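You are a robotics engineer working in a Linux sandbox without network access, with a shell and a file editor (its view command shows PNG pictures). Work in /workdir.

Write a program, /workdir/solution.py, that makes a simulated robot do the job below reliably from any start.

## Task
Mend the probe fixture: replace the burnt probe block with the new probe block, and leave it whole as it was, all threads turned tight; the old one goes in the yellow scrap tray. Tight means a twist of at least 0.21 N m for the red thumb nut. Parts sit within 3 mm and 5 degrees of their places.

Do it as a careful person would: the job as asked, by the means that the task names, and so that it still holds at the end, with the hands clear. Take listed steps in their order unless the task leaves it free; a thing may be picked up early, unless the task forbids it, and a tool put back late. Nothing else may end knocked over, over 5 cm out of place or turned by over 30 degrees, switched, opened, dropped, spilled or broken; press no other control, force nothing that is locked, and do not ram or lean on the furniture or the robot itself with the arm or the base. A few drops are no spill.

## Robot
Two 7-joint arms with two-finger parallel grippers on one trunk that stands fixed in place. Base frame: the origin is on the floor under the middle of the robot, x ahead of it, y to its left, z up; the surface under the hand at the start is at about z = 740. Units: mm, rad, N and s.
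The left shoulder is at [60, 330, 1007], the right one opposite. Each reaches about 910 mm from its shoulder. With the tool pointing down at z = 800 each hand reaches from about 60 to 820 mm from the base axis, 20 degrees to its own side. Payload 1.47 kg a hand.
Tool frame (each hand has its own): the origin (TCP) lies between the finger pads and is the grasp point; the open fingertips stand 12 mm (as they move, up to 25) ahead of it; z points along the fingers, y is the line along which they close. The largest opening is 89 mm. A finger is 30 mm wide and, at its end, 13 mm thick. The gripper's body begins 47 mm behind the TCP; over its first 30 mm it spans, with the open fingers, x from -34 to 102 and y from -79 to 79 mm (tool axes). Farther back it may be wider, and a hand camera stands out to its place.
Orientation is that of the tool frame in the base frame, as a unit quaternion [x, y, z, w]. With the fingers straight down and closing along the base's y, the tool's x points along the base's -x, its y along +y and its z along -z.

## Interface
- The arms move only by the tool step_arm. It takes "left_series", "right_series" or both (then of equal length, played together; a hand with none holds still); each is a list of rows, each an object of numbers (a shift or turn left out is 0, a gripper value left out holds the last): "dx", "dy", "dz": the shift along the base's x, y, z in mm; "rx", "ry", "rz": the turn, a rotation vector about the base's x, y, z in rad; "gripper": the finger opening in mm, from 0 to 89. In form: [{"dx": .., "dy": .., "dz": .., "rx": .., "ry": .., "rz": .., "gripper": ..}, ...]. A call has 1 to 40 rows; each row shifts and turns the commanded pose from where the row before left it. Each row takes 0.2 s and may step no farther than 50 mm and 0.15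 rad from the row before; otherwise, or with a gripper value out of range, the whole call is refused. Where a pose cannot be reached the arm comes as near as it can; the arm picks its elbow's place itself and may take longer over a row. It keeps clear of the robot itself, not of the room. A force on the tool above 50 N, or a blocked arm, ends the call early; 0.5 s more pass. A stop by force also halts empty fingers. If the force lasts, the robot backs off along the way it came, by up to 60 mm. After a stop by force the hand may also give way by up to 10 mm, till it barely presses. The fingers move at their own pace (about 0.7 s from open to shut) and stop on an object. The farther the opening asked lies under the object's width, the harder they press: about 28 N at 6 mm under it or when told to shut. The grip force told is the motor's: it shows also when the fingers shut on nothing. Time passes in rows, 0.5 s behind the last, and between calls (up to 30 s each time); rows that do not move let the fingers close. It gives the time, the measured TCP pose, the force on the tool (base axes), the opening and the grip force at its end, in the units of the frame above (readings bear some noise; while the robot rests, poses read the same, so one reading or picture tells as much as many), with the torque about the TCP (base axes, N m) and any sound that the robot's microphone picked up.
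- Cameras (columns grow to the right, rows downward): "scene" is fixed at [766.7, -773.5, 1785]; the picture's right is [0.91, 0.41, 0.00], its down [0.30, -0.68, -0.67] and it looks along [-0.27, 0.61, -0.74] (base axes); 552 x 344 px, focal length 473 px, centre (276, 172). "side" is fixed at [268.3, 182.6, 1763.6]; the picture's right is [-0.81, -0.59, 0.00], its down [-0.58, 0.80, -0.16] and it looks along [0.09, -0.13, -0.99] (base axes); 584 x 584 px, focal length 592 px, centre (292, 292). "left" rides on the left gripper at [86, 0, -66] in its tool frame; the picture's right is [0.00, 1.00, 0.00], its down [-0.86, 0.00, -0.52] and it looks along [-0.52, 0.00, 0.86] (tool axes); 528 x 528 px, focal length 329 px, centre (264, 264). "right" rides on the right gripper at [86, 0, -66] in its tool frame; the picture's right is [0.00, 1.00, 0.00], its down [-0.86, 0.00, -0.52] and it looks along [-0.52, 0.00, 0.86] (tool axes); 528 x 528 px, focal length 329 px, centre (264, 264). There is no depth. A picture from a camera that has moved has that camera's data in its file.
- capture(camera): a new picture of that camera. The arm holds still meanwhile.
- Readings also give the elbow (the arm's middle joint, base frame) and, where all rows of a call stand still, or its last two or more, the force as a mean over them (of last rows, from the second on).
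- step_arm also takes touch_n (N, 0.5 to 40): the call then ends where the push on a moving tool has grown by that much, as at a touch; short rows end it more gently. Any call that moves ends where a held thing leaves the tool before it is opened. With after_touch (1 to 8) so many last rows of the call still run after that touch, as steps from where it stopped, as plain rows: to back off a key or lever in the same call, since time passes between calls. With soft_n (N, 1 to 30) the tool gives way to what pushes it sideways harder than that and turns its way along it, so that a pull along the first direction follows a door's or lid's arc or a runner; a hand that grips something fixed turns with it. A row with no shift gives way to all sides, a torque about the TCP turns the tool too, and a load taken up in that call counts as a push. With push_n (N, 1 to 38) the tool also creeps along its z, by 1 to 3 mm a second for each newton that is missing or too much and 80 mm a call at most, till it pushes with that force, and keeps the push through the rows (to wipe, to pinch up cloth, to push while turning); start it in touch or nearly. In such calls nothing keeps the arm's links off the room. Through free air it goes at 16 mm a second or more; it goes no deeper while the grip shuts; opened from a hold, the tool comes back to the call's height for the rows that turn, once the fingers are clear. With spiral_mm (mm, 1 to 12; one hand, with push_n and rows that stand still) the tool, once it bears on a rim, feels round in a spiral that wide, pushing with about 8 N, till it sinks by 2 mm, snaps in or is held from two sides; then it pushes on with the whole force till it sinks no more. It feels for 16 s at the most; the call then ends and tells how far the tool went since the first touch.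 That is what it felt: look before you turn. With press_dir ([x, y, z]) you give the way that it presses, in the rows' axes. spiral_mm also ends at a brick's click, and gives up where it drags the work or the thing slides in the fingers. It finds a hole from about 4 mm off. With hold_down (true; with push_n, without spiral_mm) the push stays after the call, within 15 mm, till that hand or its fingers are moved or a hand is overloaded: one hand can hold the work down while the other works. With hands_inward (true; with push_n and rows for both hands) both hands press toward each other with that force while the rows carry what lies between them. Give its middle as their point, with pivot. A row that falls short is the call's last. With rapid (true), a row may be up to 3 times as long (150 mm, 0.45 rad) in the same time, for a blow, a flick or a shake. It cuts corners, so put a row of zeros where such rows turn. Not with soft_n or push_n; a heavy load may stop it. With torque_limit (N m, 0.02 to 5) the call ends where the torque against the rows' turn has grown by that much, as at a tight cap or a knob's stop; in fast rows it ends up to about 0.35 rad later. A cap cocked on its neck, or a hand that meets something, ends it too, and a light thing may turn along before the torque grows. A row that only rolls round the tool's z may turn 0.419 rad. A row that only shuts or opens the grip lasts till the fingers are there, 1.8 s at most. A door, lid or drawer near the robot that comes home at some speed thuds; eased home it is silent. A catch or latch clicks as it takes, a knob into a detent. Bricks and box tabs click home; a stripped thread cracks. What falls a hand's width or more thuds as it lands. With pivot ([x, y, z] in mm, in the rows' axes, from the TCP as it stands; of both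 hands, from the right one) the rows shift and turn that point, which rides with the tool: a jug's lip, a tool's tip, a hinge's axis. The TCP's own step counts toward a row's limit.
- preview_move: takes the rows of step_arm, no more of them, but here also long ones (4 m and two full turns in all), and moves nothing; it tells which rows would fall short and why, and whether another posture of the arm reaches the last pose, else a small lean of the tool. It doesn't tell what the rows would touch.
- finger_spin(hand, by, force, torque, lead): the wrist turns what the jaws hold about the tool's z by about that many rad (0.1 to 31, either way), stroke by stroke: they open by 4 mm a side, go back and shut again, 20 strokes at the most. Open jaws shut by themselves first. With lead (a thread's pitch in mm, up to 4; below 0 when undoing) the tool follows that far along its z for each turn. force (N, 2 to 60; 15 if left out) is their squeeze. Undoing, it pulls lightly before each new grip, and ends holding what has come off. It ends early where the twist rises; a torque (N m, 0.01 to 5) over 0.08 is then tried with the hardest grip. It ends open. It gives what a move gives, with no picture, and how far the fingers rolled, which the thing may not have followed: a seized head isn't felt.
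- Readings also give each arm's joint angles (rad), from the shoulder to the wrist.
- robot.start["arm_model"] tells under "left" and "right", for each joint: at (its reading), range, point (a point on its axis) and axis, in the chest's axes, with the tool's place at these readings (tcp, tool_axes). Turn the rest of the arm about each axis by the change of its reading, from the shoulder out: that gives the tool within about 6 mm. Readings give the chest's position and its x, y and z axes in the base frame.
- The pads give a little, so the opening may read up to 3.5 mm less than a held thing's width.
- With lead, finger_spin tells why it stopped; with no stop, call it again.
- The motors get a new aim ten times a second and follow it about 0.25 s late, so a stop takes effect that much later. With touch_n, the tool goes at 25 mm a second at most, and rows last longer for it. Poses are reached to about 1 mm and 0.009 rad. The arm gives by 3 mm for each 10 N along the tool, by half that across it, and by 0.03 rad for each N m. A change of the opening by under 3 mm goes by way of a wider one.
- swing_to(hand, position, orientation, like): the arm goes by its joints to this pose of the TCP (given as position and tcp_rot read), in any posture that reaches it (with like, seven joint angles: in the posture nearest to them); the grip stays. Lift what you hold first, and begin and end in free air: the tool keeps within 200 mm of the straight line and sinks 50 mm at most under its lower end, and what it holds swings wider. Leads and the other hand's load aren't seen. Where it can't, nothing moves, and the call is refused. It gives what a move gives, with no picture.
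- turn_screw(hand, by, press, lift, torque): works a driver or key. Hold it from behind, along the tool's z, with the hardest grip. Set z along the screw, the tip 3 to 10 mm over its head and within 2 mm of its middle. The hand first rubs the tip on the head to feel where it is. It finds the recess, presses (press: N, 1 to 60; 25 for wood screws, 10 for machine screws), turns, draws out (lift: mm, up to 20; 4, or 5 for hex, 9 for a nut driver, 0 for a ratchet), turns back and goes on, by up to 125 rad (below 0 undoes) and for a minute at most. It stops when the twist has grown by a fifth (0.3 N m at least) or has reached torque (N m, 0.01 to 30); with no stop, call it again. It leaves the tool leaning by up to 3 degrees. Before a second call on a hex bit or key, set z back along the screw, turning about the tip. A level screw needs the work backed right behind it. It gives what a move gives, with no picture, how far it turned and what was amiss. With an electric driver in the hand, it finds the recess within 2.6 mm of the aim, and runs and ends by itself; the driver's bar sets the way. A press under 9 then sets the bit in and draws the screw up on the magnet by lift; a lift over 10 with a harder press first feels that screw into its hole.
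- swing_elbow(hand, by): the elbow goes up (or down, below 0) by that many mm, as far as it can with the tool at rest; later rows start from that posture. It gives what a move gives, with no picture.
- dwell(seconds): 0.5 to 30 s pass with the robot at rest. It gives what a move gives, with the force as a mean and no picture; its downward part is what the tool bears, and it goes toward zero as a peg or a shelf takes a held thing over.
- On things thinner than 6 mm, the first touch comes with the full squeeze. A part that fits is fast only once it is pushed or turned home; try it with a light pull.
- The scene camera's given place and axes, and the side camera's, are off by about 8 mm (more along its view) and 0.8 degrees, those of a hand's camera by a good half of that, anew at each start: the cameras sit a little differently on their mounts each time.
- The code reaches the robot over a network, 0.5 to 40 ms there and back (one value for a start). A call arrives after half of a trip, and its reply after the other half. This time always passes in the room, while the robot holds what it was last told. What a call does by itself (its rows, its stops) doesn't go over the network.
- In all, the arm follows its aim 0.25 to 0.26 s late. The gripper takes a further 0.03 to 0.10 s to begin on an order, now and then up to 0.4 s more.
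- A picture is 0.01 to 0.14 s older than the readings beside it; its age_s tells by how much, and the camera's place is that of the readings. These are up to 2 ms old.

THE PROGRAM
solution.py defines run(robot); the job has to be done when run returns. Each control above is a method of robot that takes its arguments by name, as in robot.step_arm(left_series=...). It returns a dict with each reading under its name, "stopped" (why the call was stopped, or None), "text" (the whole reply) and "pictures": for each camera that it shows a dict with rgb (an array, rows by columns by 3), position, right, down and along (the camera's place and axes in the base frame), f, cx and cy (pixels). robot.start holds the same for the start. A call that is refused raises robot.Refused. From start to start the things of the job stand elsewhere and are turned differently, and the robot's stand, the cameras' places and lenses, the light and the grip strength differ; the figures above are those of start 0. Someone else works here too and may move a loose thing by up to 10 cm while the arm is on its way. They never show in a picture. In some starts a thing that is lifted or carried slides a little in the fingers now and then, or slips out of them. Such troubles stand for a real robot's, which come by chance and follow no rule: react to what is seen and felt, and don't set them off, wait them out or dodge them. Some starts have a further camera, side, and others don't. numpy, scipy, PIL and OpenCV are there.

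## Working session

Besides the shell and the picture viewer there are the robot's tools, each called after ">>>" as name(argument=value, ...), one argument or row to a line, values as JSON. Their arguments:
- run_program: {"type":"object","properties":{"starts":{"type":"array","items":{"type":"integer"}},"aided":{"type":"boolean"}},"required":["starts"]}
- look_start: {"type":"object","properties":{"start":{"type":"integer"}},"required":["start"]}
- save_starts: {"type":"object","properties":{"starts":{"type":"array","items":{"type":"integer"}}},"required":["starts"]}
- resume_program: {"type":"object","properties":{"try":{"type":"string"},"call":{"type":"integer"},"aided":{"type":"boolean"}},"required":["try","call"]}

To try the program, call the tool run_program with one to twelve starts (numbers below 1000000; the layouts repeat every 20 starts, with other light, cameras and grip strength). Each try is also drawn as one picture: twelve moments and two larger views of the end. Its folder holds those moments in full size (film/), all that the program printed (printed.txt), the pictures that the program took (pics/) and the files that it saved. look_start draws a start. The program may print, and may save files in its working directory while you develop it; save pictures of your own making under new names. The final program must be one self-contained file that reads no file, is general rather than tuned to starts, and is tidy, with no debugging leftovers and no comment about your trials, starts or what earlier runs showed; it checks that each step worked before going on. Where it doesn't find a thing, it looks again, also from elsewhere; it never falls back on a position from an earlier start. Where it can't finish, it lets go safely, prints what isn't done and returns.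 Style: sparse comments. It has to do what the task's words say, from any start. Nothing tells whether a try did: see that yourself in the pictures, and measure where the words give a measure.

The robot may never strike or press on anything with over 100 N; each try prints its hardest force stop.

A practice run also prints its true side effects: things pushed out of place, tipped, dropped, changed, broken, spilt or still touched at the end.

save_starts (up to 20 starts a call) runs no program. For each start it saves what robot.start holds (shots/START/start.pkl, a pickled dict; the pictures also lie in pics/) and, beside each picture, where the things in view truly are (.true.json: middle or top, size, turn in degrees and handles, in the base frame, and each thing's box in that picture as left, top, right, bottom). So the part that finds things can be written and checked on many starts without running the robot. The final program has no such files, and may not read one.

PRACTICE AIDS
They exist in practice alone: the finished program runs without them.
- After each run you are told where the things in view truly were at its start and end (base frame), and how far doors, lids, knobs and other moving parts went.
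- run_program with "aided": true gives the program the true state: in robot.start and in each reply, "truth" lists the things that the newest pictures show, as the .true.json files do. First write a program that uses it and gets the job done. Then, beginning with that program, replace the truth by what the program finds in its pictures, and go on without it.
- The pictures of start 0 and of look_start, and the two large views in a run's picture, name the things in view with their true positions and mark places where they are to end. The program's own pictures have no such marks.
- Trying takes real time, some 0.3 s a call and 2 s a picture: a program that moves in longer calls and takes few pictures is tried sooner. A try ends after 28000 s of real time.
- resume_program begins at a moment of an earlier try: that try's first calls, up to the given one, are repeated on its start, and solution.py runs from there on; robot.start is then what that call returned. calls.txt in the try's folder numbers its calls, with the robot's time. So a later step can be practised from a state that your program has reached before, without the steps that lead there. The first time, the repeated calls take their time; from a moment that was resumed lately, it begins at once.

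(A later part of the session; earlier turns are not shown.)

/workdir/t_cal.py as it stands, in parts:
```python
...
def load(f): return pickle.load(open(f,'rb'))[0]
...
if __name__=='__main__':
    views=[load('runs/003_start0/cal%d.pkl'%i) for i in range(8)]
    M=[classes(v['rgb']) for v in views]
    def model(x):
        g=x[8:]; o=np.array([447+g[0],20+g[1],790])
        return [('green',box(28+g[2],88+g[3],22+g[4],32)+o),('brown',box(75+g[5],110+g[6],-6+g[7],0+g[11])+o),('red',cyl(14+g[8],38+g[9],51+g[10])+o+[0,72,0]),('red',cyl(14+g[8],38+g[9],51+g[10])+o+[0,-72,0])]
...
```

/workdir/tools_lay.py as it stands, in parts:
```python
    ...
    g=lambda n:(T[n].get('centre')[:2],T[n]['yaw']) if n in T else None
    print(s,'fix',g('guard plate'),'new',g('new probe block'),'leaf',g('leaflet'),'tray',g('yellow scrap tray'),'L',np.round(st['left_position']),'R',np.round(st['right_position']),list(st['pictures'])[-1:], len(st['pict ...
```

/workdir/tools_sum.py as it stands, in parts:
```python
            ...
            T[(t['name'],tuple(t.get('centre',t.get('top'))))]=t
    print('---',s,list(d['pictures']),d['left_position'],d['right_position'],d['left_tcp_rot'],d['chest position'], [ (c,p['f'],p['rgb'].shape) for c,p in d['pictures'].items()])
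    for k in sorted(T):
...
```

```bash
mkdir -p /workdir/dev && cd /workdir && cat > dev/vision.py <<'E'
"""Mend the probe fixture: swap the burnt probe block for the new one."""
import cv2
import numpy as np
from scipy.spatial.transform import Rotation

PI = np.pi
FLIP = np.diag([-1.0, 1.0, -1.0])  # tool axes to hand axes, whose z is up when the fingers point down
inv = np.linalg.inv
norm = np.linalg.norm


# Geometry: poses are 4 x 4 matrices in the base frame.

def frame(position=(0, 0, 0), yaw=0.0, lean=(0, 0, 0)):
    pose = np.eye(4)
    c, s = np.cos(yaw), np.sin(yaw)
    pose[:3, :3] = cv2.Rodrigues(np.array(lean, float))[0] @ [[c, -s, 0], [s, c, 0], [0, 0, 1]]
    pose[:3, 3] = position
    return pose


def split(pose):
    """Position, yaw and lean, as frame takes them."""
    axis = np.array([-pose[1, 2], pose[0, 2], 0.0])
    lean = axis * tilt(pose) / max(norm(axis), 1e-9)
    level = frame(lean=-lean) @ pose
    return pose[:3, 3].copy(), np.arctan2(level[1, 0], level[0, 0]), lean


def tilt(pose):
    return np.arctan2(norm(pose[:2, 2]), pose[2, 2])


def nudged(pose, change):
    return pose @ frame(change[:3], lean=change[3:6])


def raised(pose, height):
    return frame((0, 0, height)) @ pose


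def apply(pose, points):
    return np.asarray(points, float) @ pose[:3, :3].T + pose[:3, 3]


def wrap(angle):
    return (angle + PI) % (2 * PI) - PI


class Shape:
    """A convex solid of one colour, standing on its origin, with rounded corners and bevelled edges."""

    def __init__(self, colour, length, width, height, corner=0.0, bevel=0.0, foot=None):
        self.colour, self.half, self.height = colour, np.array([length, width]) / 2, height
        self.round = corner * 2 >= length
        rise, inset = foot or (bevel, bevel)
        levels = {(0.0, inset), (rise, 0.0), (height - bevel, 0.0), (height, bevel)}
        arc = np.linspace(0, PI / 2, 8 if self.round else 3)
        vertices = []
        for z, cut in levels:
            radius = max(corner - cut, 0.0)
            quarter = self.half - cut - radius + radius * np.c_[np.cos(arc), np.sin(arc)]
            vertices += [(x * i, y * j, z) for x, y in quarter for i in (-1, 1) for j in (-1, 1)]
        self.vertices = np.unique(np.round(vertices, 3), axis=0)

    def ring(self, margin=0.0, z=0.0, count=24):
        angle = np.arange(count) * 2 * PI / count
        unit = np.c_[np.cos(angle), np.sin(angle)]
        if not self.round:
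            unit /= np.abs(unit).max(1, keepdims=True)
        return np.c_[unit * (self.half + margin), np.full(count, z)]

    def covers(self, pose, points, margin=0.0):
        """Which points lie over or under the solid."""
        hull = cv2.convexHull(apply(pose, self.vertices)[:, :2].astype(np.float32))[:, 0]
        along = np.roll(hull, -1, 0) - hull
        normal = np.c_[along[:, 1], -along[:, 0]] / (norm(along, axis=1)[:, None] + 1e-9)
        return (points[..., :2] @ normal.T - (hull * normal).sum(1)).max(-1) <= margin


SLAB = Shape("brown", 216, 146, 5)
PLATE = Shape("green", 176, 56, 10)
NUT = Shape("red", 28, 28, 19, corner=14, foot=(7, 6))
BLOCK = Shape("beige", 90, 44, 22, corner=1.5, bevel=1.0)
TRAY = Shape("yellow", 160, 130, 28, corner=12, foot=(26, 6))

# The fixture's frame lies in the middle of its top, with x toward the red mark.
FIXTURE_HEIGHT = 50
SLAB_SEAT = frame((0, 0, -SLAB.height))
PLATE_SEAT = frame((0, 0, 22))
NUT_SEATS = [frame((72, 0, 32)), frame((-72, 0, 32))]
ASSEMBLY = [(SLAB, SLAB_SEAT), (PLATE, PLATE_SEAT)] + [(NUT, seat) for seat in NUT_SEATS]
RED_MARK = [(x, y, 0) for x in (38, 44) for y in (36, 42, 48)]
RED_STRIPE = [(41, y, 22) for y in range(-16, 17, 4)]


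# Seeing

class Camera:
    def __init__(self, picture):
        rgb = picture["rgb"][::3, ::3].reshape(-1, 3).astype(np.float32)
        high, low = rgb.max(1), rgb.min(1)
        grey = np.median(rgb[(high > 60) & (high - low < 0.25 * high)], 0)
        self.balance = grey.mean() / grey
        self.mount = np.zeros(6)


class View:
    def __init__(self, picture, camera):
        self.camera, self.f = camera, picture["f"]
        self.centre = np.array([picture["cx"], picture["cy"]]) - 0.5
        self.nominal = frame(picture["position"])
        u, _, v = np.linalg.svd(np.c_[picture["right"], picture["down"], picture["along"]])
        self.nominal[:3, :3] = u @ v
        self.rgb = (picture["rgb"] * camera.balance / 255).astype(np.float32)
        self.size = np.array(self.rgb.shape[1::-1])
        hue, sat, val = cv2.split(cv2.cvtColor(cv2.GaussianBlur(self.rgb, (0, 0), 0.7), cv2.COLOR_RGB2HSV))
        grey = (sat < 0.1) & (val > 0.22)
        self.level = np.median(val[grey]) if grey.sum() > 2000 else 0.6
        self.sat, self.val = sat, val
        dark = (val < 0.5 * self.level) & (sat * val < 0.06 * self.level) | (val < 0.22 * self.level)
        dark[:int(0.52 * self.size[1])] = False
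        self.fingers = cv2.dilate(cv2.morphologyEx(dark.astype(np.uint8), cv2.MORPH_OPEN, np.ones((5, 5))),
                                  np.ones((3, 3))).astype(np.float32)
        red = ((hue < 14) | (hue > 335)) & (sat > 0.22)
        masks = {"red": red,
                 "green": (hue > 70) & (hue < 180) & (sat > 0.14),
                 "brown": (hue > 16) & (hue < 38) & (sat > 0.3),
                 "yellow": (hue > 34) & (hue < 58) & (sat > 0.55),
                 "beige": (hue > 20) & (hue < 62) & (sat > 0.11) & (sat < 0.38) | red}
        self.masks = {name: (mask & ~dark & (val > 0.15 * self.level)).astype(np.float32)
                      for name, mask in masks.items()}

    @property
    def pose(self):
        return nudged(self.nominal, self.camera.mount)

    def project(self, points, pose=None):
        pose = self.pose if pose is None else pose
        local = (points - pose[:3, 3]) @ pose[:3, :3]
        return local[..., :2] / np.maximum(local[..., 2:], 1.0) * self.f + self.centre

    def shows(self, pixels, border=2):
        inside = ((pixels > border) & (pixels < self.size - 1 - border)).all(-1)
        return inside & (pick(self.fingers, pixels) == 0)

    def votes(self, colour, points):
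        """1 where a point has the colour, -1 where it has not, 0 where it is out of sight."""
        pixels = self.project(points)
        return (2 * pick(self.masks[colour], pixels) - 1) * self.shows(pixels)

    def edges(self, shape, pose, reach):
        """Look for the shape's outline within reach (mm) of where it would be at this pose."""
        corners = self.project(apply(pose, shape.vertices))
        hull = cv2.convexHull(corners.astype(np.float32), returnPoints=False).ravel()
        a, b = hull, np.roll(hull, -1)
        along = corners[b] - corners[a]
        length = norm(along, axis=1)
        ends = np.cumsum(np.minimum(length, 600))
        station = np.arange(0.5, 120) * ends[-1] / 120
        side = np.searchsorted(ends, station)
        share = (1 - (ends[side] - station) / np.minimum(length[side], 600))[:, None]
        points = shape.vertices[a[side]] * (1 - share) + shape.vertices[b[side]] * share
        normal = np.c_[along[side, 1], -along[side, 0]] / length[side, None]
        pixels = self.project(apply(pose, points))
        distance = norm(pose[:3, 3] - self.pose[:3, 3])
        span = int(np.clip(reach * self.f / distance, 3, 45))
        steps = np.arange(-span - 3, span + 3.01, 0.5)
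        total = np.cumsum(sample(self.masks[shape.colour], pixels, normal, np.r_[steps[0], steps]), 1)
        k = np.arange(6, len(steps) - 6)
        drop = (total[:, k] - total[:, k - 6] - total[:, k + 7] + total[:, k + 1]) / 6
        best = (drop - 0.2 * np.abs(steps[k]) / span).argmax(1)
        found = pixels + steps[k][best, None] * normal
        strip = sample(self.rgb, found, normal, np.arange(-3, 3.01, 0.25))
        inner, outer = strip[:, :3].mean(1, keepdims=True), strip[:, -3:].mean(1, keepdims=True)
        blend = ((strip - outer) * (inner - outer)).sum(2) / (((inner - outer) ** 2).sum(2) + 1e-9)
        found += (np.clip(blend, 0, 1).sum(1, keepdims=True) * 0.25 - 3.125) * normal
        good = (drop.max(1) > 0.7) & self.shows(found + 3 * normal) & self.shows(found)
        visible = self.shows(pixels + 3 * normal) & self.shows(pixels)
        weight = np.sqrt(min(1.0, ends[-1] / 120 / 4))
        return points[good], found[good], normal[good] * weight, weight, visible.sum()

    def bare_table(self):
        if "table" not in self.masks:
            light = np.log(cv2.GaussianBlur(self.val, (0, 0), 1.3) + 0.02)
            slope = np.hypot(*np.gradient(light))
            plain = ((self.sat < 0.11) & (self.val > 0.45 * self.level) & (slope < 0.022)).astype(np.uint8)
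            _, labels = cv2.connectedComponents(cv2.morphologyEx(plain, cv2.MORPH_OPEN, np.ones((9, 9))), connectivity=4)
            areas = np.bincount(labels[:self.size[1] * 2 // 3].ravel(), minlength=2)
            table = (labels == 1 + areas[1:].argmax()).astype(np.uint8)
            self.masks["table"] = cv2.morphologyEx(table, cv2.MORPH_CLOSE, np.ones((11, 11))).astype(np.float32)
        return self.masks["table"]


def pick(image, pixels):
    column, row = np.moveaxis(np.clip(pixels + 0.5, 0, np.array(image.shape[1::-1]) - 1).astype(int), -1, 0)
    return image[row, column]


def sample(image, pixels, normal, steps):
    where = (pixels[:, None] + steps[:, None] * normal[:, None]).astype(np.float32)
    return cv2.remap(image, where, None, cv2.INTER_LINEAR, borderMode=cv2.BORDER_REPLICATE)


def fit(model, pose, views, spread, reach=10.0, mount_spread=None):
    """Fit the outlines of a model, a list of (shape, seat), to the views.

    spread: how far the pose may be off, in its own axes. With mount_spread the camera is calibrated too.
    Returns the pose and the share of the visible outline that was found.
    """
    camera = views[0].camera
    mount = camera.mount.copy()
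    scale = np.r_[spread, mount_spread] if mount_spread is not None else np.array(spread, float)
    x = np.zeros(len(scale))

    def misses(x, edges):
        change = x * scale
        placed = nudged(pose, change)
        eyes = {view: nudged(view.nominal, mount + change[6:]) if len(x) > 6 else view.pose for view in views}
        return np.concatenate([((view.project(apply(placed @ seat, points), eyes[view]) - found) * normal).sum(1)
                               for view, seat, (points, found, normal, _, _) in edges])

    for width in (reach, 0.7 * reach, 0.4 * reach, 0.2 * reach, 1.0, 1.0):
        placed = nudged(pose, x * scale)
        edges = [(view, seat, view.edges(shape, placed @ seat, width)) for view in views for shape, seat in model]
        for _ in range(4):
            miss = misses(x, edges)
            if len(miss) < 10:
                return pose, 0.0
            slope = np.array([(misses(x + 1e-4 * unit, edges) - miss) / 1e-4 for unit in np.eye(len(x))]).T
            trust = 1 / (1 + (miss / max(0.5, 1.5 * np.median(np.abs(miss)) * (width > 1))) ** 2)
            x -= np.linalg.solve(slope.T * trust @ slope + np.eye(len(x)), slope.T * trust @ miss + x)
        if len(x) > 6:
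            camera.mount = mount + (x * scale)[6:]
    weights = np.concatenate([np.full(len(e[0]), e[3]) for _, _, e in edges])
    hits = (np.abs(misses(x, edges)) < 1.3 * weights).sum()
    return nudged(pose, x * scale), hits / max(sum(e[4] for _, _, e in edges), 40 * len(edges))


def search(model, views, spots, count=4):
    """The level poses at these spots that best match the model's colours."""
    shape, seat = model[0]
    probes = apply(seat, shape.ring(-0.35 * shape.half.min(), shape.height / 2, 8))
    near = sum(np.maximum(view.votes(shape.colour, spots[:, None] + probes * [0.5, 0.5, 1]), 0).sum(1) for view in views)
    spots = spots[np.argsort(-near)[:min(1500, (near > 0).sum())]]
    if not len(spots):
        return []
    yaws = [0.0] if shape.round else np.arange(18) * PI / 18
    scores = np.zeros((len(spots), len(yaws)))
    for i, yaw in enumerate(yaws):
        for shape, seat in model:
            for sign, margin in ((1, -5), (-1, 4 + 0.35 * shape.height)):
                points = spots[:, None] + apply(frame(yaw=yaw) @ seat, shape.ring(margin, 0.6 * shape.height, 16))
                scores[:, i] += sign * sum(view.votes(shape.colour, points).mean(1) for view in views)
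    poses = []
    while len(poses) < count and scores.max() > 0:
        spot, turn = np.unravel_index(scores.argmax(), scores.shape)
        poses.append(frame(spots[spot], yaws[turn]))
        scores[norm(spots[:, :2] - spots[spot, :2], axis=1) < 25] = 0
    return poses


def grid(centre, radius, step):
    steps = np.arange(-radius, radius + 1, step)
    return np.array(centre, float)[:3] + np.array([(x, y, 0) for x in steps for y in steps])


def toward_red(pose, points, views):
    """The pose or its half turn, whichever has these points red; None if neither has."""
    options = [pose, pose @ frame(yaw=PI)]
    reds = [sum((view.votes("red", apply(option, points)) > 0).mean() for view in views) for option in options]
    return options[int(np.argmax(reds))] if abs(reds[0] - reds[1]) > 0.3 else None
E
cat > dev/t_start.py <<'E'
import sys,pickle,json,glob,time
sys.path.insert(0,'dev')
from vision import *
from PIL import Image
np.set_printoptions(suppress=True,precision=2,linewidth=200)
tiles=[]
for s in range(20):
    st=pickle.load(open(f'shots/{s}/start.pkl','rb')); T={}
    for f in glob.glob(f'shots/{s}/pics/*.true.json'):
        for t in json.load(open(f))['things']: T.setdefault(t['name'],t)
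    V={h:View(st['pictures'][h],Camera(st['pictures'][h])) for h in ('left','right')}
    t0=time.time()
    P=search(ASSEMBLY,list(V.values()),grid((500,0,790),400,8),2); t1=time.time()
    out=[]
    for p in P:
        q,sup=fit(ASSEMBLY,p,list(V.values()),[10,10,10,.003,.003,.1],15)
        out.append((np.round(split(q)[0]-(T['guard plate']['centre'][:2]+[790]),1),round(float(np.degrees(split(q)[1])),1),round(float(sup),2)))
    t2=time.time()
    B=search([(BLOCK,frame())],[V['left']],grid((500,200,740),400,6),4); ob=[]
    for p in B:
        q,sup=fit([(BLOCK,frame())],p,[V['left']],[10,10,2,.003,.003,.2],12)
        r=toward_red(q,RED_STRIPE,[V['left']])
        ob.append((np.round(split(q)[0]-(T['new probe block']['centre'][:2]+[740])).tolist(),None if r is None else round(float(np.degrees(wrap(split(r)[1]+PI-np.radians(T['new probe block']['yaw'])))),1),round(float(sup),2)))
    print(s,'%.1f %.1f %.1f'%(t1-t0,t2-t1,time.time()-t2),out[:2],'\n    ',ob)
    v=V['left']; im=v.rgb.copy()/v.level*.5; im[...,2]+=.3*v.bare_table(); im[...,0]+=.5*v.fingers; im[...,1]+=.4*v.masks['beige']
    tiles.append(cv2.resize(np.clip(im,0,1),None,fx=.62,fy=.62,interpolation=cv2.INTER_AREA))
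Image.fromarray((np.vstack([np.hstack(tiles[i:i+5]) for i in range(0,20,5)])*255).astype(np.uint8)).save('my/a.png')
E
python3 dev/t_start.py
```

```text
0 1.5 0.3 0.6 [(array([-0.1,  1.1, -5.4]), 89.7, 0.68), (array([ 38.5, 134.8,  -4. ]), 58.0, 0.27)] 
     [([0.0, 4.0, -3.0], -0.1, 0.81), ([257.0, -165.0, 1.0], None, 0.47), ([262.0, -198.0, 0.0], None, 0.4), ([-72.0, -333.0, 0.0], None, 0.27)]
1 1.4 0.5 0.5 [(array([ 1.2, -0.7, -2.3]), 89.7, 0.86), (array([ 47.6, -18.2,  -1.5]), 49.5, 0.31)] 
     [([2.0, 2.0, 0.0], 0.7, 0.82), ([248.0, -201.0, -0.0], None, 0.31), ([-44.0, -134.0, 0.0], -93.4, 0.18), ([2.0, 2.0, -1.0], 0.8, 0.85)]
2 1.6 0.6 0.4 [(array([0.3, 5.4, 3.6]), 90.2, 0.6), (array([0.5, 5.4, 3.5]), 90.2, 0.61)] 
     [([2.0, 6.0, 0.0], 0.6, 0.97), ([425.0, -29.0, 1.0], None, 0.33), ([409.0, 1.0, -1.0], None, 0.28), ([408.0, -89.0, -0.0], None, 0.14)]
3 1.6 0.5 0.5 [(array([-3.4, -4.5, 11.6]), 89.8, 0.5), (array([-48.7,  11.7,  11.3]), 50.9, 0.26)] 
     [([-1.0, -3.0, 3.0], 1.1, 0.82), ([-129.0, -176.0, 0.0], 17.6, 0.16), ([220.0, -68.0, 1.0], None, 0.38), ([208.0, -41.0, -1.0], None, 0.15)]
4 1.8 0.3 0.4 [(array([-3.9, -1.7,  1.6]), 89.8, 0.63), (array([-38. , -11.9,   2.8]), 119.2, 0.23)] 
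     [([-4.0, -0.0, 1.0], -1.6, 0.97), ([160.0, 35.0, -1.0], None, 0.17), ([208.0, 1.0, 1.0], None, 0.47), ([19.0, -23.0, 0.0], None, 0.38)]
5 1.9 0.4 0.4 [(array([-0.5, -0.8,  1.8]), 86.9, 0.68), (array([49. , 12.8, -2.1]), 128.8, 0.23)] 
     [([7.0, -2.0, -2.0], -0.4, 0.99), ([394.0, -287.0, -0.0], None, 0.42), ([413.0, -264.0, 0.0], None, 0.26), ([205.0, -124.0, 0.0], None, 0.46)]
6 1.3 0.3 0.4 [(array([-7.3,  1.9, -0.7]), 89.9, 0.61), (array([-30. ,  -1.5,   0.1]), 108.5, 0.2)] 
     [([-9.0, 3.0, -0.0], -0.2, 0.99), ([151.0, 120.0, 1.0], None, 0.4), ([159.0, 76.0, 0.0], None, 0.32), ([-28.0, 18.0, -1.0], None, 0.49)]
7 1.4 0.4 0.5 [(array([ 2.4, -3.6,  5.1]), 90.1, 0.72), (array([ 53.9, 118.5,   4.6]), 44.2, 0.28)] 
     [([3.0, -5.0, -2.0], 0.8, 0.97), ([203.0, -138.0, -0.0], None, 0.32), ([194.0, -91.0, 0.0], None, 0.41), ([-133.0, -178.0, -0.0], 93.4, 0.19)]
8 2.1 0.5 0.5 [(array([-5.8, -6.2,  8.3]), 90.1, 0.56), (array([-38.2,  -8.8,  14.3]), 114.2, 0.23)] 
     [([-2.0, -4.0, -2.0], -0.4, 0.96), ([319.0, -124.0, -0.0], None, 0.29), ([390.0, -315.0, 1.0], None, 0.27), ([-21.0, -11.0, -1.0], None, 0.53)]
9 1.3 0.3 0.4 [(array([1.1, 2.7, 2.2]), 94.0, 0.47), (array([56.4, 36.9,  3.1]), 148.1, 0.24)] 
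     [([1.0, 3.0, -1.0], 0.5, 0.91), ([191.0, -53.0, 1.0], None, 0.42), ([196.0, -40.0, 1.0], None, 0.38), ([-71.0, -134.0, 0.0], -74.0, 0.13)]
10 1.9 0.4 0.5 [(array([-12.5,   8. ,  -3.5]), 90.2, 0.58), (array([-27.6,  -2.1, -13.2]), 108.5, 0.09)] 
     [([-13.0, 10.0, -4.0], 0.2, 0.89), ([-30.0, -227.0, -0.0], None, 0.17), ([488.0, -30.0, 0.0], None, 0.41), ([483.0, -98.0, 1.0], None, 0.38)]
11 1.9 0.5 0.5 [(array([-10.2,   1.4,   2.3]), 89.5, 0.59), (array([-10.2,   1.5,   2.3]), 89.2, 0.58)] 
     [([1.0, 3.0, -1.0], -0.3, 0.9), ([116.0, -156.0, -1.0], None, 0.13), ([10.0, -11.0, -1.0], None, 0.51), ([-4.0, 10.0, -1.0], None, 0.57)]
12 1.8 0.4 0.5 [(array([ 2.2, -3.9,  3. ]), 89.8, 0.53), (array([-1.5, -3.7,  1.7]), 87.0, 0.37)] 
     [([5.0, -4.0, -1.0], 0.7, 0.97), ([193.0, 59.0, 1.0], None, 0.46), ([39.0, -133.0, 0.0], -77.8, 0.19), ([208.0, 29.0, 0.0], None, 0.37)]
13 1.5 0.4 0.6 [(array([-3.7,  0.6,  5.8]), 90.3, 0.64), (array([65.6, 54.6,  7.1]), 166.0, 0.24)] 
     [([1.0, 3.0, -0.0], 0.1, 0.95), ([204.0, -74.0, 0.0], None, 0.17), ([-72.0, -444.0, -0.0], 160.3, 0.19), ([227.0, -108.0, 0.0], None, 0.39)]
14 1.8 0.3 0.3 [(array([ 4.4, -1.6, -5. ]), 87.5, 0.42), (array([50.5, 16.7, -8. ]), 129.8, 0.14)] 
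     [([-3.0, 6.0, 1.0], 0.6, 0.95), ([62.0, -231.0, -0.0], None, 0.31), ([19.0, 30.0, 0.0], None, 0.37), ([-21.0, -17.0, -0.0], None, 0.36)]
15 1.3 0.3 0.3 [(array([ 2.6,  0.6, -5.8]), 90.1, 0.82), (array([ 46.1, -14.9,  -4.2]), 52.7, 0.27)] 
     [([3.0, 2.0, -2.0], -0.2, 0.82), ([156.0, -271.0, 0.0], None, 0.52), ([-73.0, -224.0, 0.0], None, 0.16), ([-15.0, -207.0, -0.0], -22.0, 0.11)]
16 1.2 0.3 0.4 [(array([ 5.4, -0.7, -9.8]), 89.2, 0.69), (array([ 5.6, -0.7, -9.7]), 89.4, 0.67)] 
     [([4.0, -0.0, -2.0], -0.3, 0.82), ([269.0, -162.0, -0.0], None, 0.28), ([304.0, -218.0, 0.0], None, 0.29), ([21.0, -4.0, -2.0], None, 0.51)]
17 1.2 0.3 0.3 [(array([ 1.9,  0.7, -5. ]), 89.8, 0.93), (array([-59.5, -33.5,  -4.5]), 148.4, 0.39)] 
     [([331.0, -153.0, 0.0], None, 0.4), ([105.0, -246.0, -1.0], None, 0.33), ([141.0, -172.0, -0.0], -151.1, 0.12), ([106.0, -266.0, 0.0], None, 0.28)]
18 1.2 0.3 0.3 [(array([-0.7, -2. , -5. ]), 92.0, 0.68), (array([  0.4, -43.1,  -2.8]), 90.5, 0.19)] 
     [([-6.0, -0.0, -1.0], 1.1, 0.78), ([220.0, -30.0, 1.0], None, 0.39), ([227.0, -73.0, -0.0], None, 0.41), ([-134.0, -177.0, 0.0], 46.4, 0.19)]
19 1.3 0.3 0.3 [(array([-0. ,  0.2, -3.8]), 90.1, 0.77), (array([47.8, 17. , -3.7]), 130.4, 0.22)] 
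     [([-1.0, 1.0, -3.0], 1.1, 0.94), ([153.0, -340.0, -0.0], None, 0.27), ([191.0, -397.0, 0.0], None, 0.35), ([-100.0, -430.0, -0.0], None, 0.4)]
```

View /workdir/my/a.png

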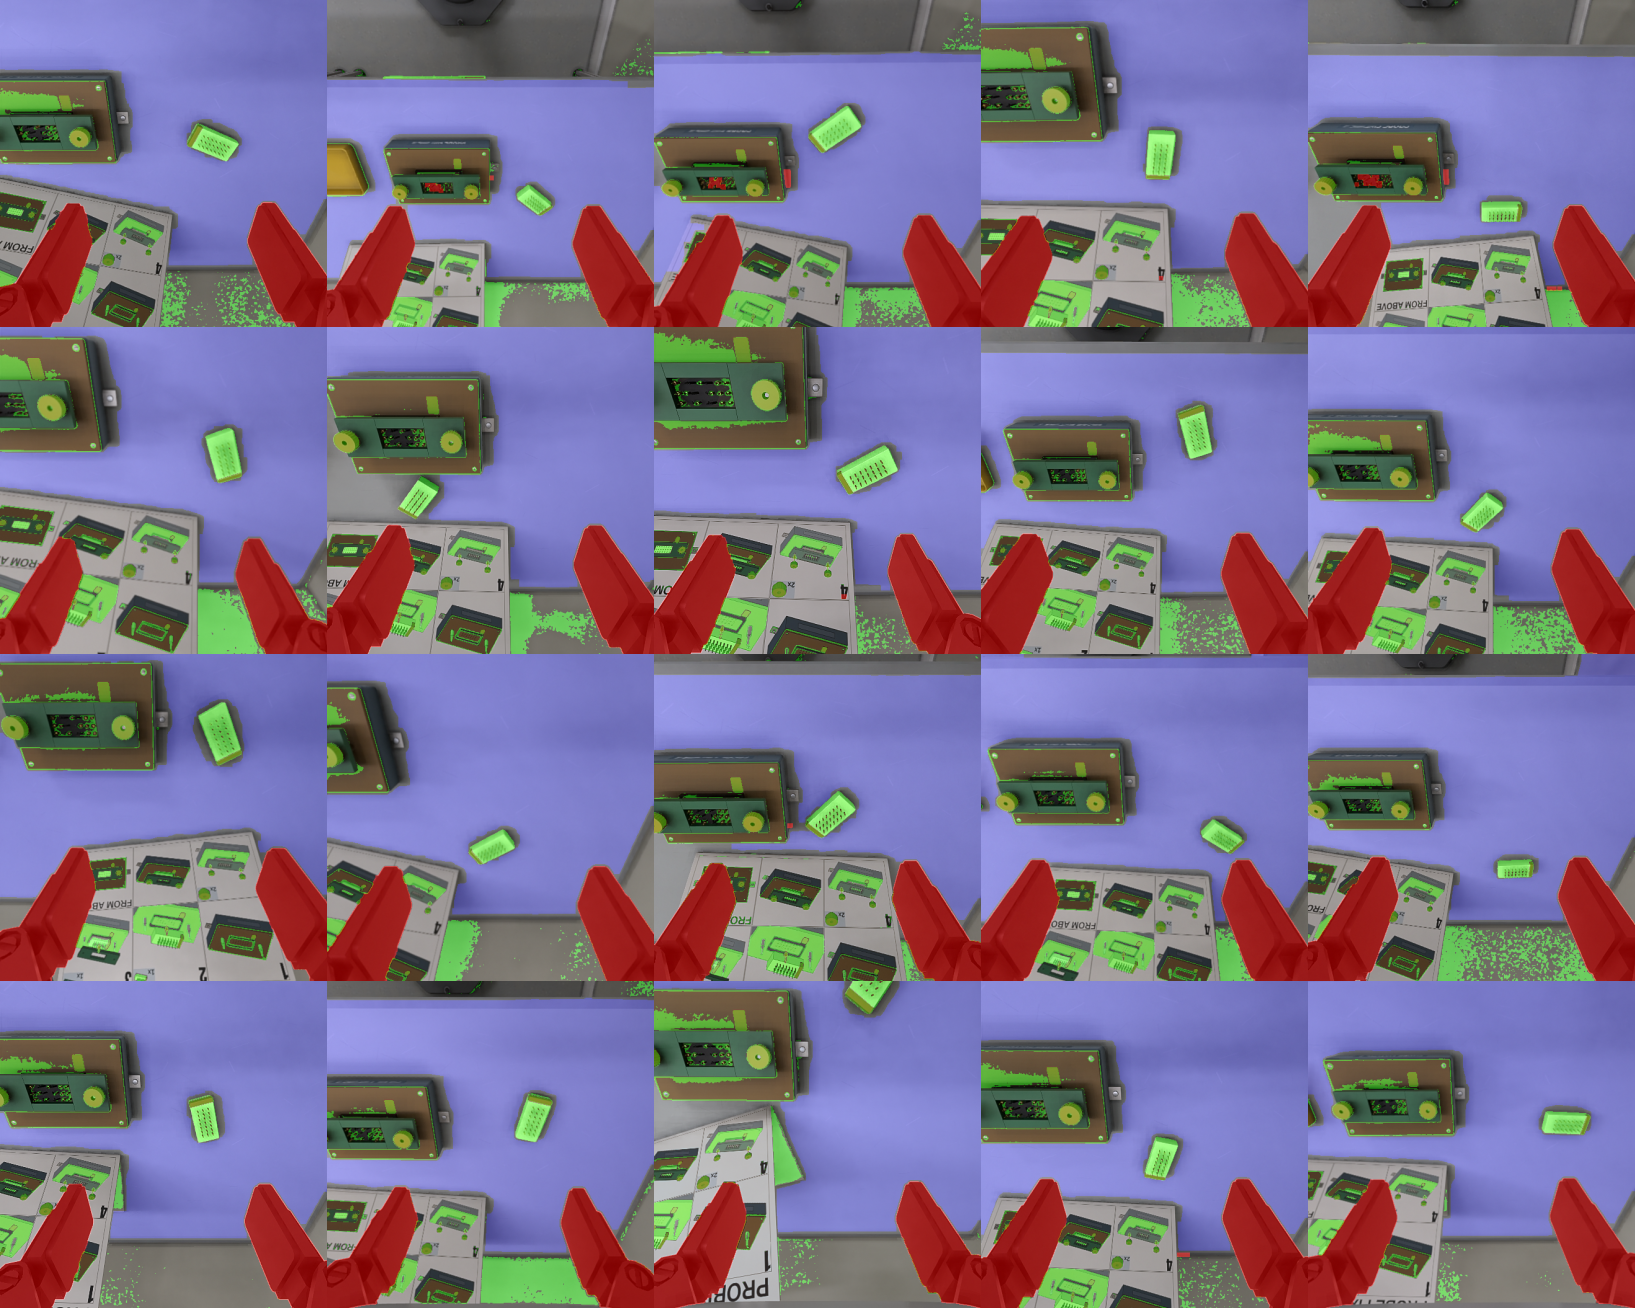

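```bash
cd /workdir && cat > dev/t_dims.py <<'E'
import sys,pickle,json,glob,time
sys.path.insert(0,'dev')
from vision import *
from scipy.optimize import least_squares
np.set_printoptions(suppress=True,precision=2,linewidth=200)
st=pickle.load(open('shots/0/start.pkl','rb'))
C={h:Camera(st['pictures'][h]) for h in ('left','right')}
ld=lambda f,h:View(pickle.load(open(f,'rb'))[0],C[h])
V=[ld('runs/003_start0/cal%d.pkl'%i,'right') for i in range(8)]
for v in V: print(v.nominal[:3,3], v.nominal[:3,2])
F=frame((447,20,790),PI/2)
MS=[4,4,4,.012,.012,.012]
for n in (8,3,2):
    C['right'].mount=np.zeros(6)
    t=time.time(); q,s=fit(ASSEMBLY,F,V[:n],[5,5,.05,1e-3,1e-3,.05],10,MS); print(n,split(q),s,C['right'].mount*[1,1,1,100,100,100],time.time()-t)
q,s=fit(ASSEMBLY,F,V,[5,5,.05,1e-3,1e-3,.05],10,MS)
def dims(shape,pose,views,name):
    # free affine: offset, half sizes, bottom, top
    E=[(v,v.edges(shape,pose,1.5)) for v in views]
    def res(x):
        out=[]
        for v,(p,f,n,w,_) in E:
            p=p*[1+x[2]/shape.half[0],1+x[3]/shape.half[1],1]+[x[0],x[1],0]
            p[:,2]+=np.where(p[:,2]>shape.height/2,x[5],x[4])
            out.append(((v.project(apply(pose,p))-f)*n).sum(1))
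        return np.r_[np.concatenate(out),x*.2]
    r=least_squares(res,np.zeros(6),loss='cauchy',f_scale=.4); print(name,'dx dy dhalfx dhalfy dbottom dtop',r.x,np.median(abs(res(np.zeros(6)))),np.median(abs(r.fun)),len(r.fun))
for sh,seat in ASSEMBLY: dims(sh,q@seat,V,sh.colour)
VL=[ld('runs/002_start0/fix%d.pkl'%i,'left') for i in (1,2,3,4)]
ql,s=fit(ASSEMBLY,q,VL,[.3,.3,.05,1e-3,1e-3,.002],10,MS); print(split(ql),s,C['left'].mount*[1,1,1,100,100,100])
for sh,seat in ASSEMBLY: dims(sh,ql@seat,VL,sh.colour)
VB=[ld('runs/002_start0/blk1.pkl','left')]+[ld('runs/009_start0/new%d.pkl'%i,'left') for i in (0,1)]
B=frame((496,316,740),np.radians(66)+PI)
for v in VB:
    b,s=fit([(BLOCK,frame())],B,[v],[5,5,3,.05,.05,.1],8); print(split(b),s)
b,s=fit([(BLOCK,frame())],B,VB,[5,5,.05,.001,.001,.1],8); print(split(b),s); dims(BLOCK,b,VB,'block')
def inhand(f,h,shape,g):
    p,stt,tr=pickle.load(open(f,'rb')); H=frame(stt[h+'_position']); H[:3,:3]=Rotation.from_quat(stt[h+'_tcp_rot']).as_matrix()@FLIP
    b,s=fit([(shape,frame())],H@frame((0,0,-g)),[View(p,C[h])],[5,.5,4,.01,.1,.01],8); print(f,split(inv(H)@b),'%.2f'%s,split(b)[0])
for i in (2,3,4): inhand('runs/009_start0/new%d.pkl'%i,'left',BLOCK,37)
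for i in (4,5): inhand('runs/009_start0/old%d.pkl'%i,'right',BLOCK,35)
for n in ('lift','lift2'): inhand('runs/005_start0/%s.pkl'%n,'right',NUT,30)
for n in ('plate2','plate3'): inhand('runs/007_start0/%s.pkl'%n,'right',PLATE,22)
E
python3 dev/t_dims.py
```

```text
[447.2 106.7 996.1] [ 0.01 -0.52 -0.85]
[361.6  21.1 997. ] [ 0.52 -0.01 -0.86]
[447.1 106.5 996.8] [ 0.   -0.52 -0.86]
[ 534.4   20.9 1026.7] [-0.52 -0.   -0.85]
[447.1 -65.6 997.1] [ 0.    0.51 -0.86]
[ 446.9 -106.3  967.6] [ 0.    0.51 -0.86]
[534.8  20.1 998.2] [-0.52 -0.   -0.86]
[448.  146.5 966.6] [-0.01 -0.52 -0.86]
8 (array([447.5 ,  19.86, 790.  ]), np.float64(1.5699520241155749), array([-0., -0.,  0.])) 0.926063829787234 [ 1.47  1.48  3.43 -0.33  0.13  0.25] 1.8587472438812256
3 (array([447.55,  19.93, 790.  ]), np.float64(1.5699699749782112), array([-0.,  0.,  0.])) 0.92790863668808 [ 1.71  1.59  3.4  -0.29  0.04  0.2 ] 0.4067068099975586
2 (array([447.51,  19.87, 790.  ]), np.float64(1.5714065766993734), array([-0.,  0.,  0.])) 0.9283387622149837 [ 1.48  1.3   3.36 -0.41  0.14  0.1 ] 0.32721662521362305
brown dx dy dhalfx dhalfy dbottom dtop [-0.02  0.01  0.31  0.13  2.19 -0.81] 0.24998688697816396 0.1430609608942592 807
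green dx dy dhalfx dhalfy dbottom dtop [-0.01  0.    0.07 -0.05  0.26  0.17] 0.13487672805784787 0.13643371849307004 875
red dx dy dhalfx dhalfy dbottom dtop [ 0.11 -0.03 -0.1  -0.13  0.68  0.09] 0.22464726601470258 0.12126459242091231 966
red dx dy dhalfx dhalfy dbottom dtop [-0.16 -0.04 -0.19 -0.19  0.64  0.4 ] 0.28743557104917344 0.12521409363260985 945
(array([446.85,  20.16, 790.04]), np.float64(1.5700614220302611), array([-0.,  0.,  0.])) 0.8038548752834467 [-4.06  0.58  0.09 -0.3   0.04  0.32]
brown dx dy dhalfx dhalfy dbottom dtop [ 0.08 -0.15 -0.07 -0.01 -2.69 -0.56] 0.37578868865967413 0.15671086292357017 329
green dx dy dhalfx dhalfy dbottom dtop [ 0.06  0.04 -0.03 -0.1   0.19  0.1 ] 0.2562110424041789 0.18998356672012606 417
red dx dy dhalfx dhalfy dbottom dtop [ 0.1   0.05 -0.11 -0.08  0.42 -0.01] 0.21006064821872483 0.11905181834626985 440
red dx dy dhalfx dhalfy dbottom dtop [-0.14  0.32 -0.34 -0.2   0.44  0.33] 0.33050095665178425 0.16239365859972205 420
(array([496.28, 316.04, 739.83]), np.float64(-1.9886696670971158), array([ 0., -0.,  0.])) 0.9916666666666667
(array([495.95, 316.18, 739.9 ]), np.float64(-1.9895927447438213), array([-0.03,  0.01,  0.  ])) 0.875
(array([496.25, 317.32, 740.7 ]), np.float64(-1.991022092215947), array([-0.01,  0.01,  0.  ])) 0.6916666666666667
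(array([495.9 , 316.1 , 740.04]), np.float64(-1.9892081997883544), array([-0., -0.,  0.])) 0.8305555555555556
block dx dy dhalfx dhalfy dbottom dtop [-0.   -0.07 -0.1  -0.09  0.93  0.45] 0.38370680059254697 0.22158964905084427 327
runs/009_start0/new2.pkl (array([ -0.32,  -0.23, -36.18]), np.float64(0.0009718293502646443), array([-0.  , -0.01,  0.  ])) 0.66 [496.48 317.82 740.72]
runs/009_start0/new3.pkl (array([  0.44,  -0.61, -36.68]), np.float64(-0.0005148071581197039), array([ 0.  , -0.01,  0.  ])) 0.92 [448.26  20.99 839.62]
runs/009_start0/new4.pkl (array([  2.14,  -0.79, -36.77]), np.float64(0.005304430696752506), array([0.  , 0.01, 0.  ])) 0.77 [447.19  21.53 790.12]
runs/009_start0/old4.pkl (array([  3.83,   0.62, -35.18]), np.float64(-0.002885238168893661), array([-0.  ,  0.02,  0.  ])) 0.70 [447.12  17.47 840.01]
runs/009_start0/old5.pkl (array([ -0.12,   0.69, -34.08]), np.float64(-0.0025052441155251084), array([-0., -0.,  0.])) 0.66 [ 447.89 -257.98  841.12]
runs/005_start0/lift.pkl (array([  2.33,  -0.48, -29.89]), np.float64(0.00019829024474275498), array([ 0.  , -0.01,  0.  ])) 0.68 [449.24 -50.73 858.18]
runs/005_start0/lift2.pkl (array([  2.97,  -0.4 , -30.22]), np.float64(9.225818526764941e-06), array([ 0.  , -0.02,  0.  ])) 0.70 [448.21 -96.74 850.53]
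runs/007_start0/plate2.pkl (array([ -0.57,   0.93, -21.99]), np.float64(-0.0083173536297633), array([-0.,  0.,  0.])) 0.84 [447.63  21.01 812.11]
runs/007_start0/plate3.pkl (array([ -1.25,   0.8 , -21.54]), np.float64(-0.00860280533807723), array([-0.,  0.,  0.])) 0.83 [447.3   20.39 846.55]
```

```bash
cd /workdir && cat > dev/draw.py <<'E'
import numpy as np, cv2
from PIL import Image
def draw(v,items,apply,scale=2,mask=None,crop=None):
    im=np.clip(v.rgb/v.level*.6,0,1)
    if mask: im[...,2]=np.clip(im[...,2]+.35*v.masks[mask],0,1)
    im=cv2.resize((im*255).astype(np.uint8),None,fx=scale,fy=scale,interpolation=cv2.INTER_CUBIC)
    S=lambda p:((p+.5)*scale-.5)
    for shape,pose in items:
        h=cv2.convexHull(v.project(apply(pose,shape.vertices)).astype(np.float32))[:,0]
        cv2.polylines(im,[np.round(S(h)*16).astype(np.int32)],True,(0,255,255),1,cv2.LINE_AA,4)
        p,f,n,w,_=v.edges(shape,pose,3)
        for q in f: cv2.circle(im,tuple(np.round(S(q)*16).astype(int)),24,(255,0,255),-1,cv2.LINE_AA,4)
    if crop: im=im[int(crop[1]*scale):int(crop[3]*scale),int(crop[0]*scale):int(crop[2]*scale)]
    return im
def sheet(ims,cols,out):
    h=max(i.shape[0] for i in ims); w=max(i.shape[1] for i in ims)
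    M=np.zeros((h*((len(ims)+cols-1)//cols),w*cols,3),np.uint8)
    for k,i in enumerate(ims): M[k//cols*h:k//cols*h+i.shape[0],k%cols*w:k%cols*w+i.shape[1]]=i
    Image.fromarray(M).save(out)
E
cat >> dev/t_dims.py <<'E'
from draw import *
ims=[]
def ih(f,h,shape,g):
    p,stt,tr=pickle.load(open(f,'rb')); H=frame(stt[h+'_position']); H[:3,:3]=Rotation.from_quat(stt[h+'_tcp_rot']).as_matrix()@FLIP
    v=View(p,C[h]); b,s=fit([(shape,frame())],H@frame((0,0,-g)),[v],[5,.5,4,.01,.1,.01],8); ims.append(draw(v,[(shape,b)],apply,2.2,shape.colour,(150,170,380,480)))
    print(f,[(t['name'][:5],t['centre']) for t in tr if 'centre' in t and norm(np.array(t['centre'])-H[:3,3])<45],H[:3,3])
for i in (2,3): ih('runs/009_start0/new%d.pkl'%i,'left',BLOCK,37)
for i in (4,5): ih('runs/009_start0/old%d.pkl'%i,'right',BLOCK,35)
for n in ('lift','lift2'): ih('runs/005_start0/%s.pkl'%n,'right',NUT,30)
sheet(ims,3,'my/a.png')
E
python3 dev/t_dims.py | tail -6
```

```text
runs/009_start0/new2.pkl [('new p', [496.0, 316.0, 758.0])] [496.5 317.4 776.9]
runs/009_start0/new3.pkl [('new p', [448.0, 21.0, 857.0])] [447.6  20.6 876.3]
runs/009_start0/old4.pkl [('burnt', [447.0, 21.0, 858.0])] [446.5  21.2 875.2]
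runs/009_start0/old5.pkl [('burnt', [447.0, -258.0, 858.0])] [ 447.2 -258.2  875.2]
runs/005_start0/lift.pkl [('red t', [448.0, -52.0, 869.0])] [448.1 -52.2 888.1]
runs/005_start0/lift2.pkl [('red t', [447.0, -99.0, 862.0])] [446.7 -98.7 880.8]
```

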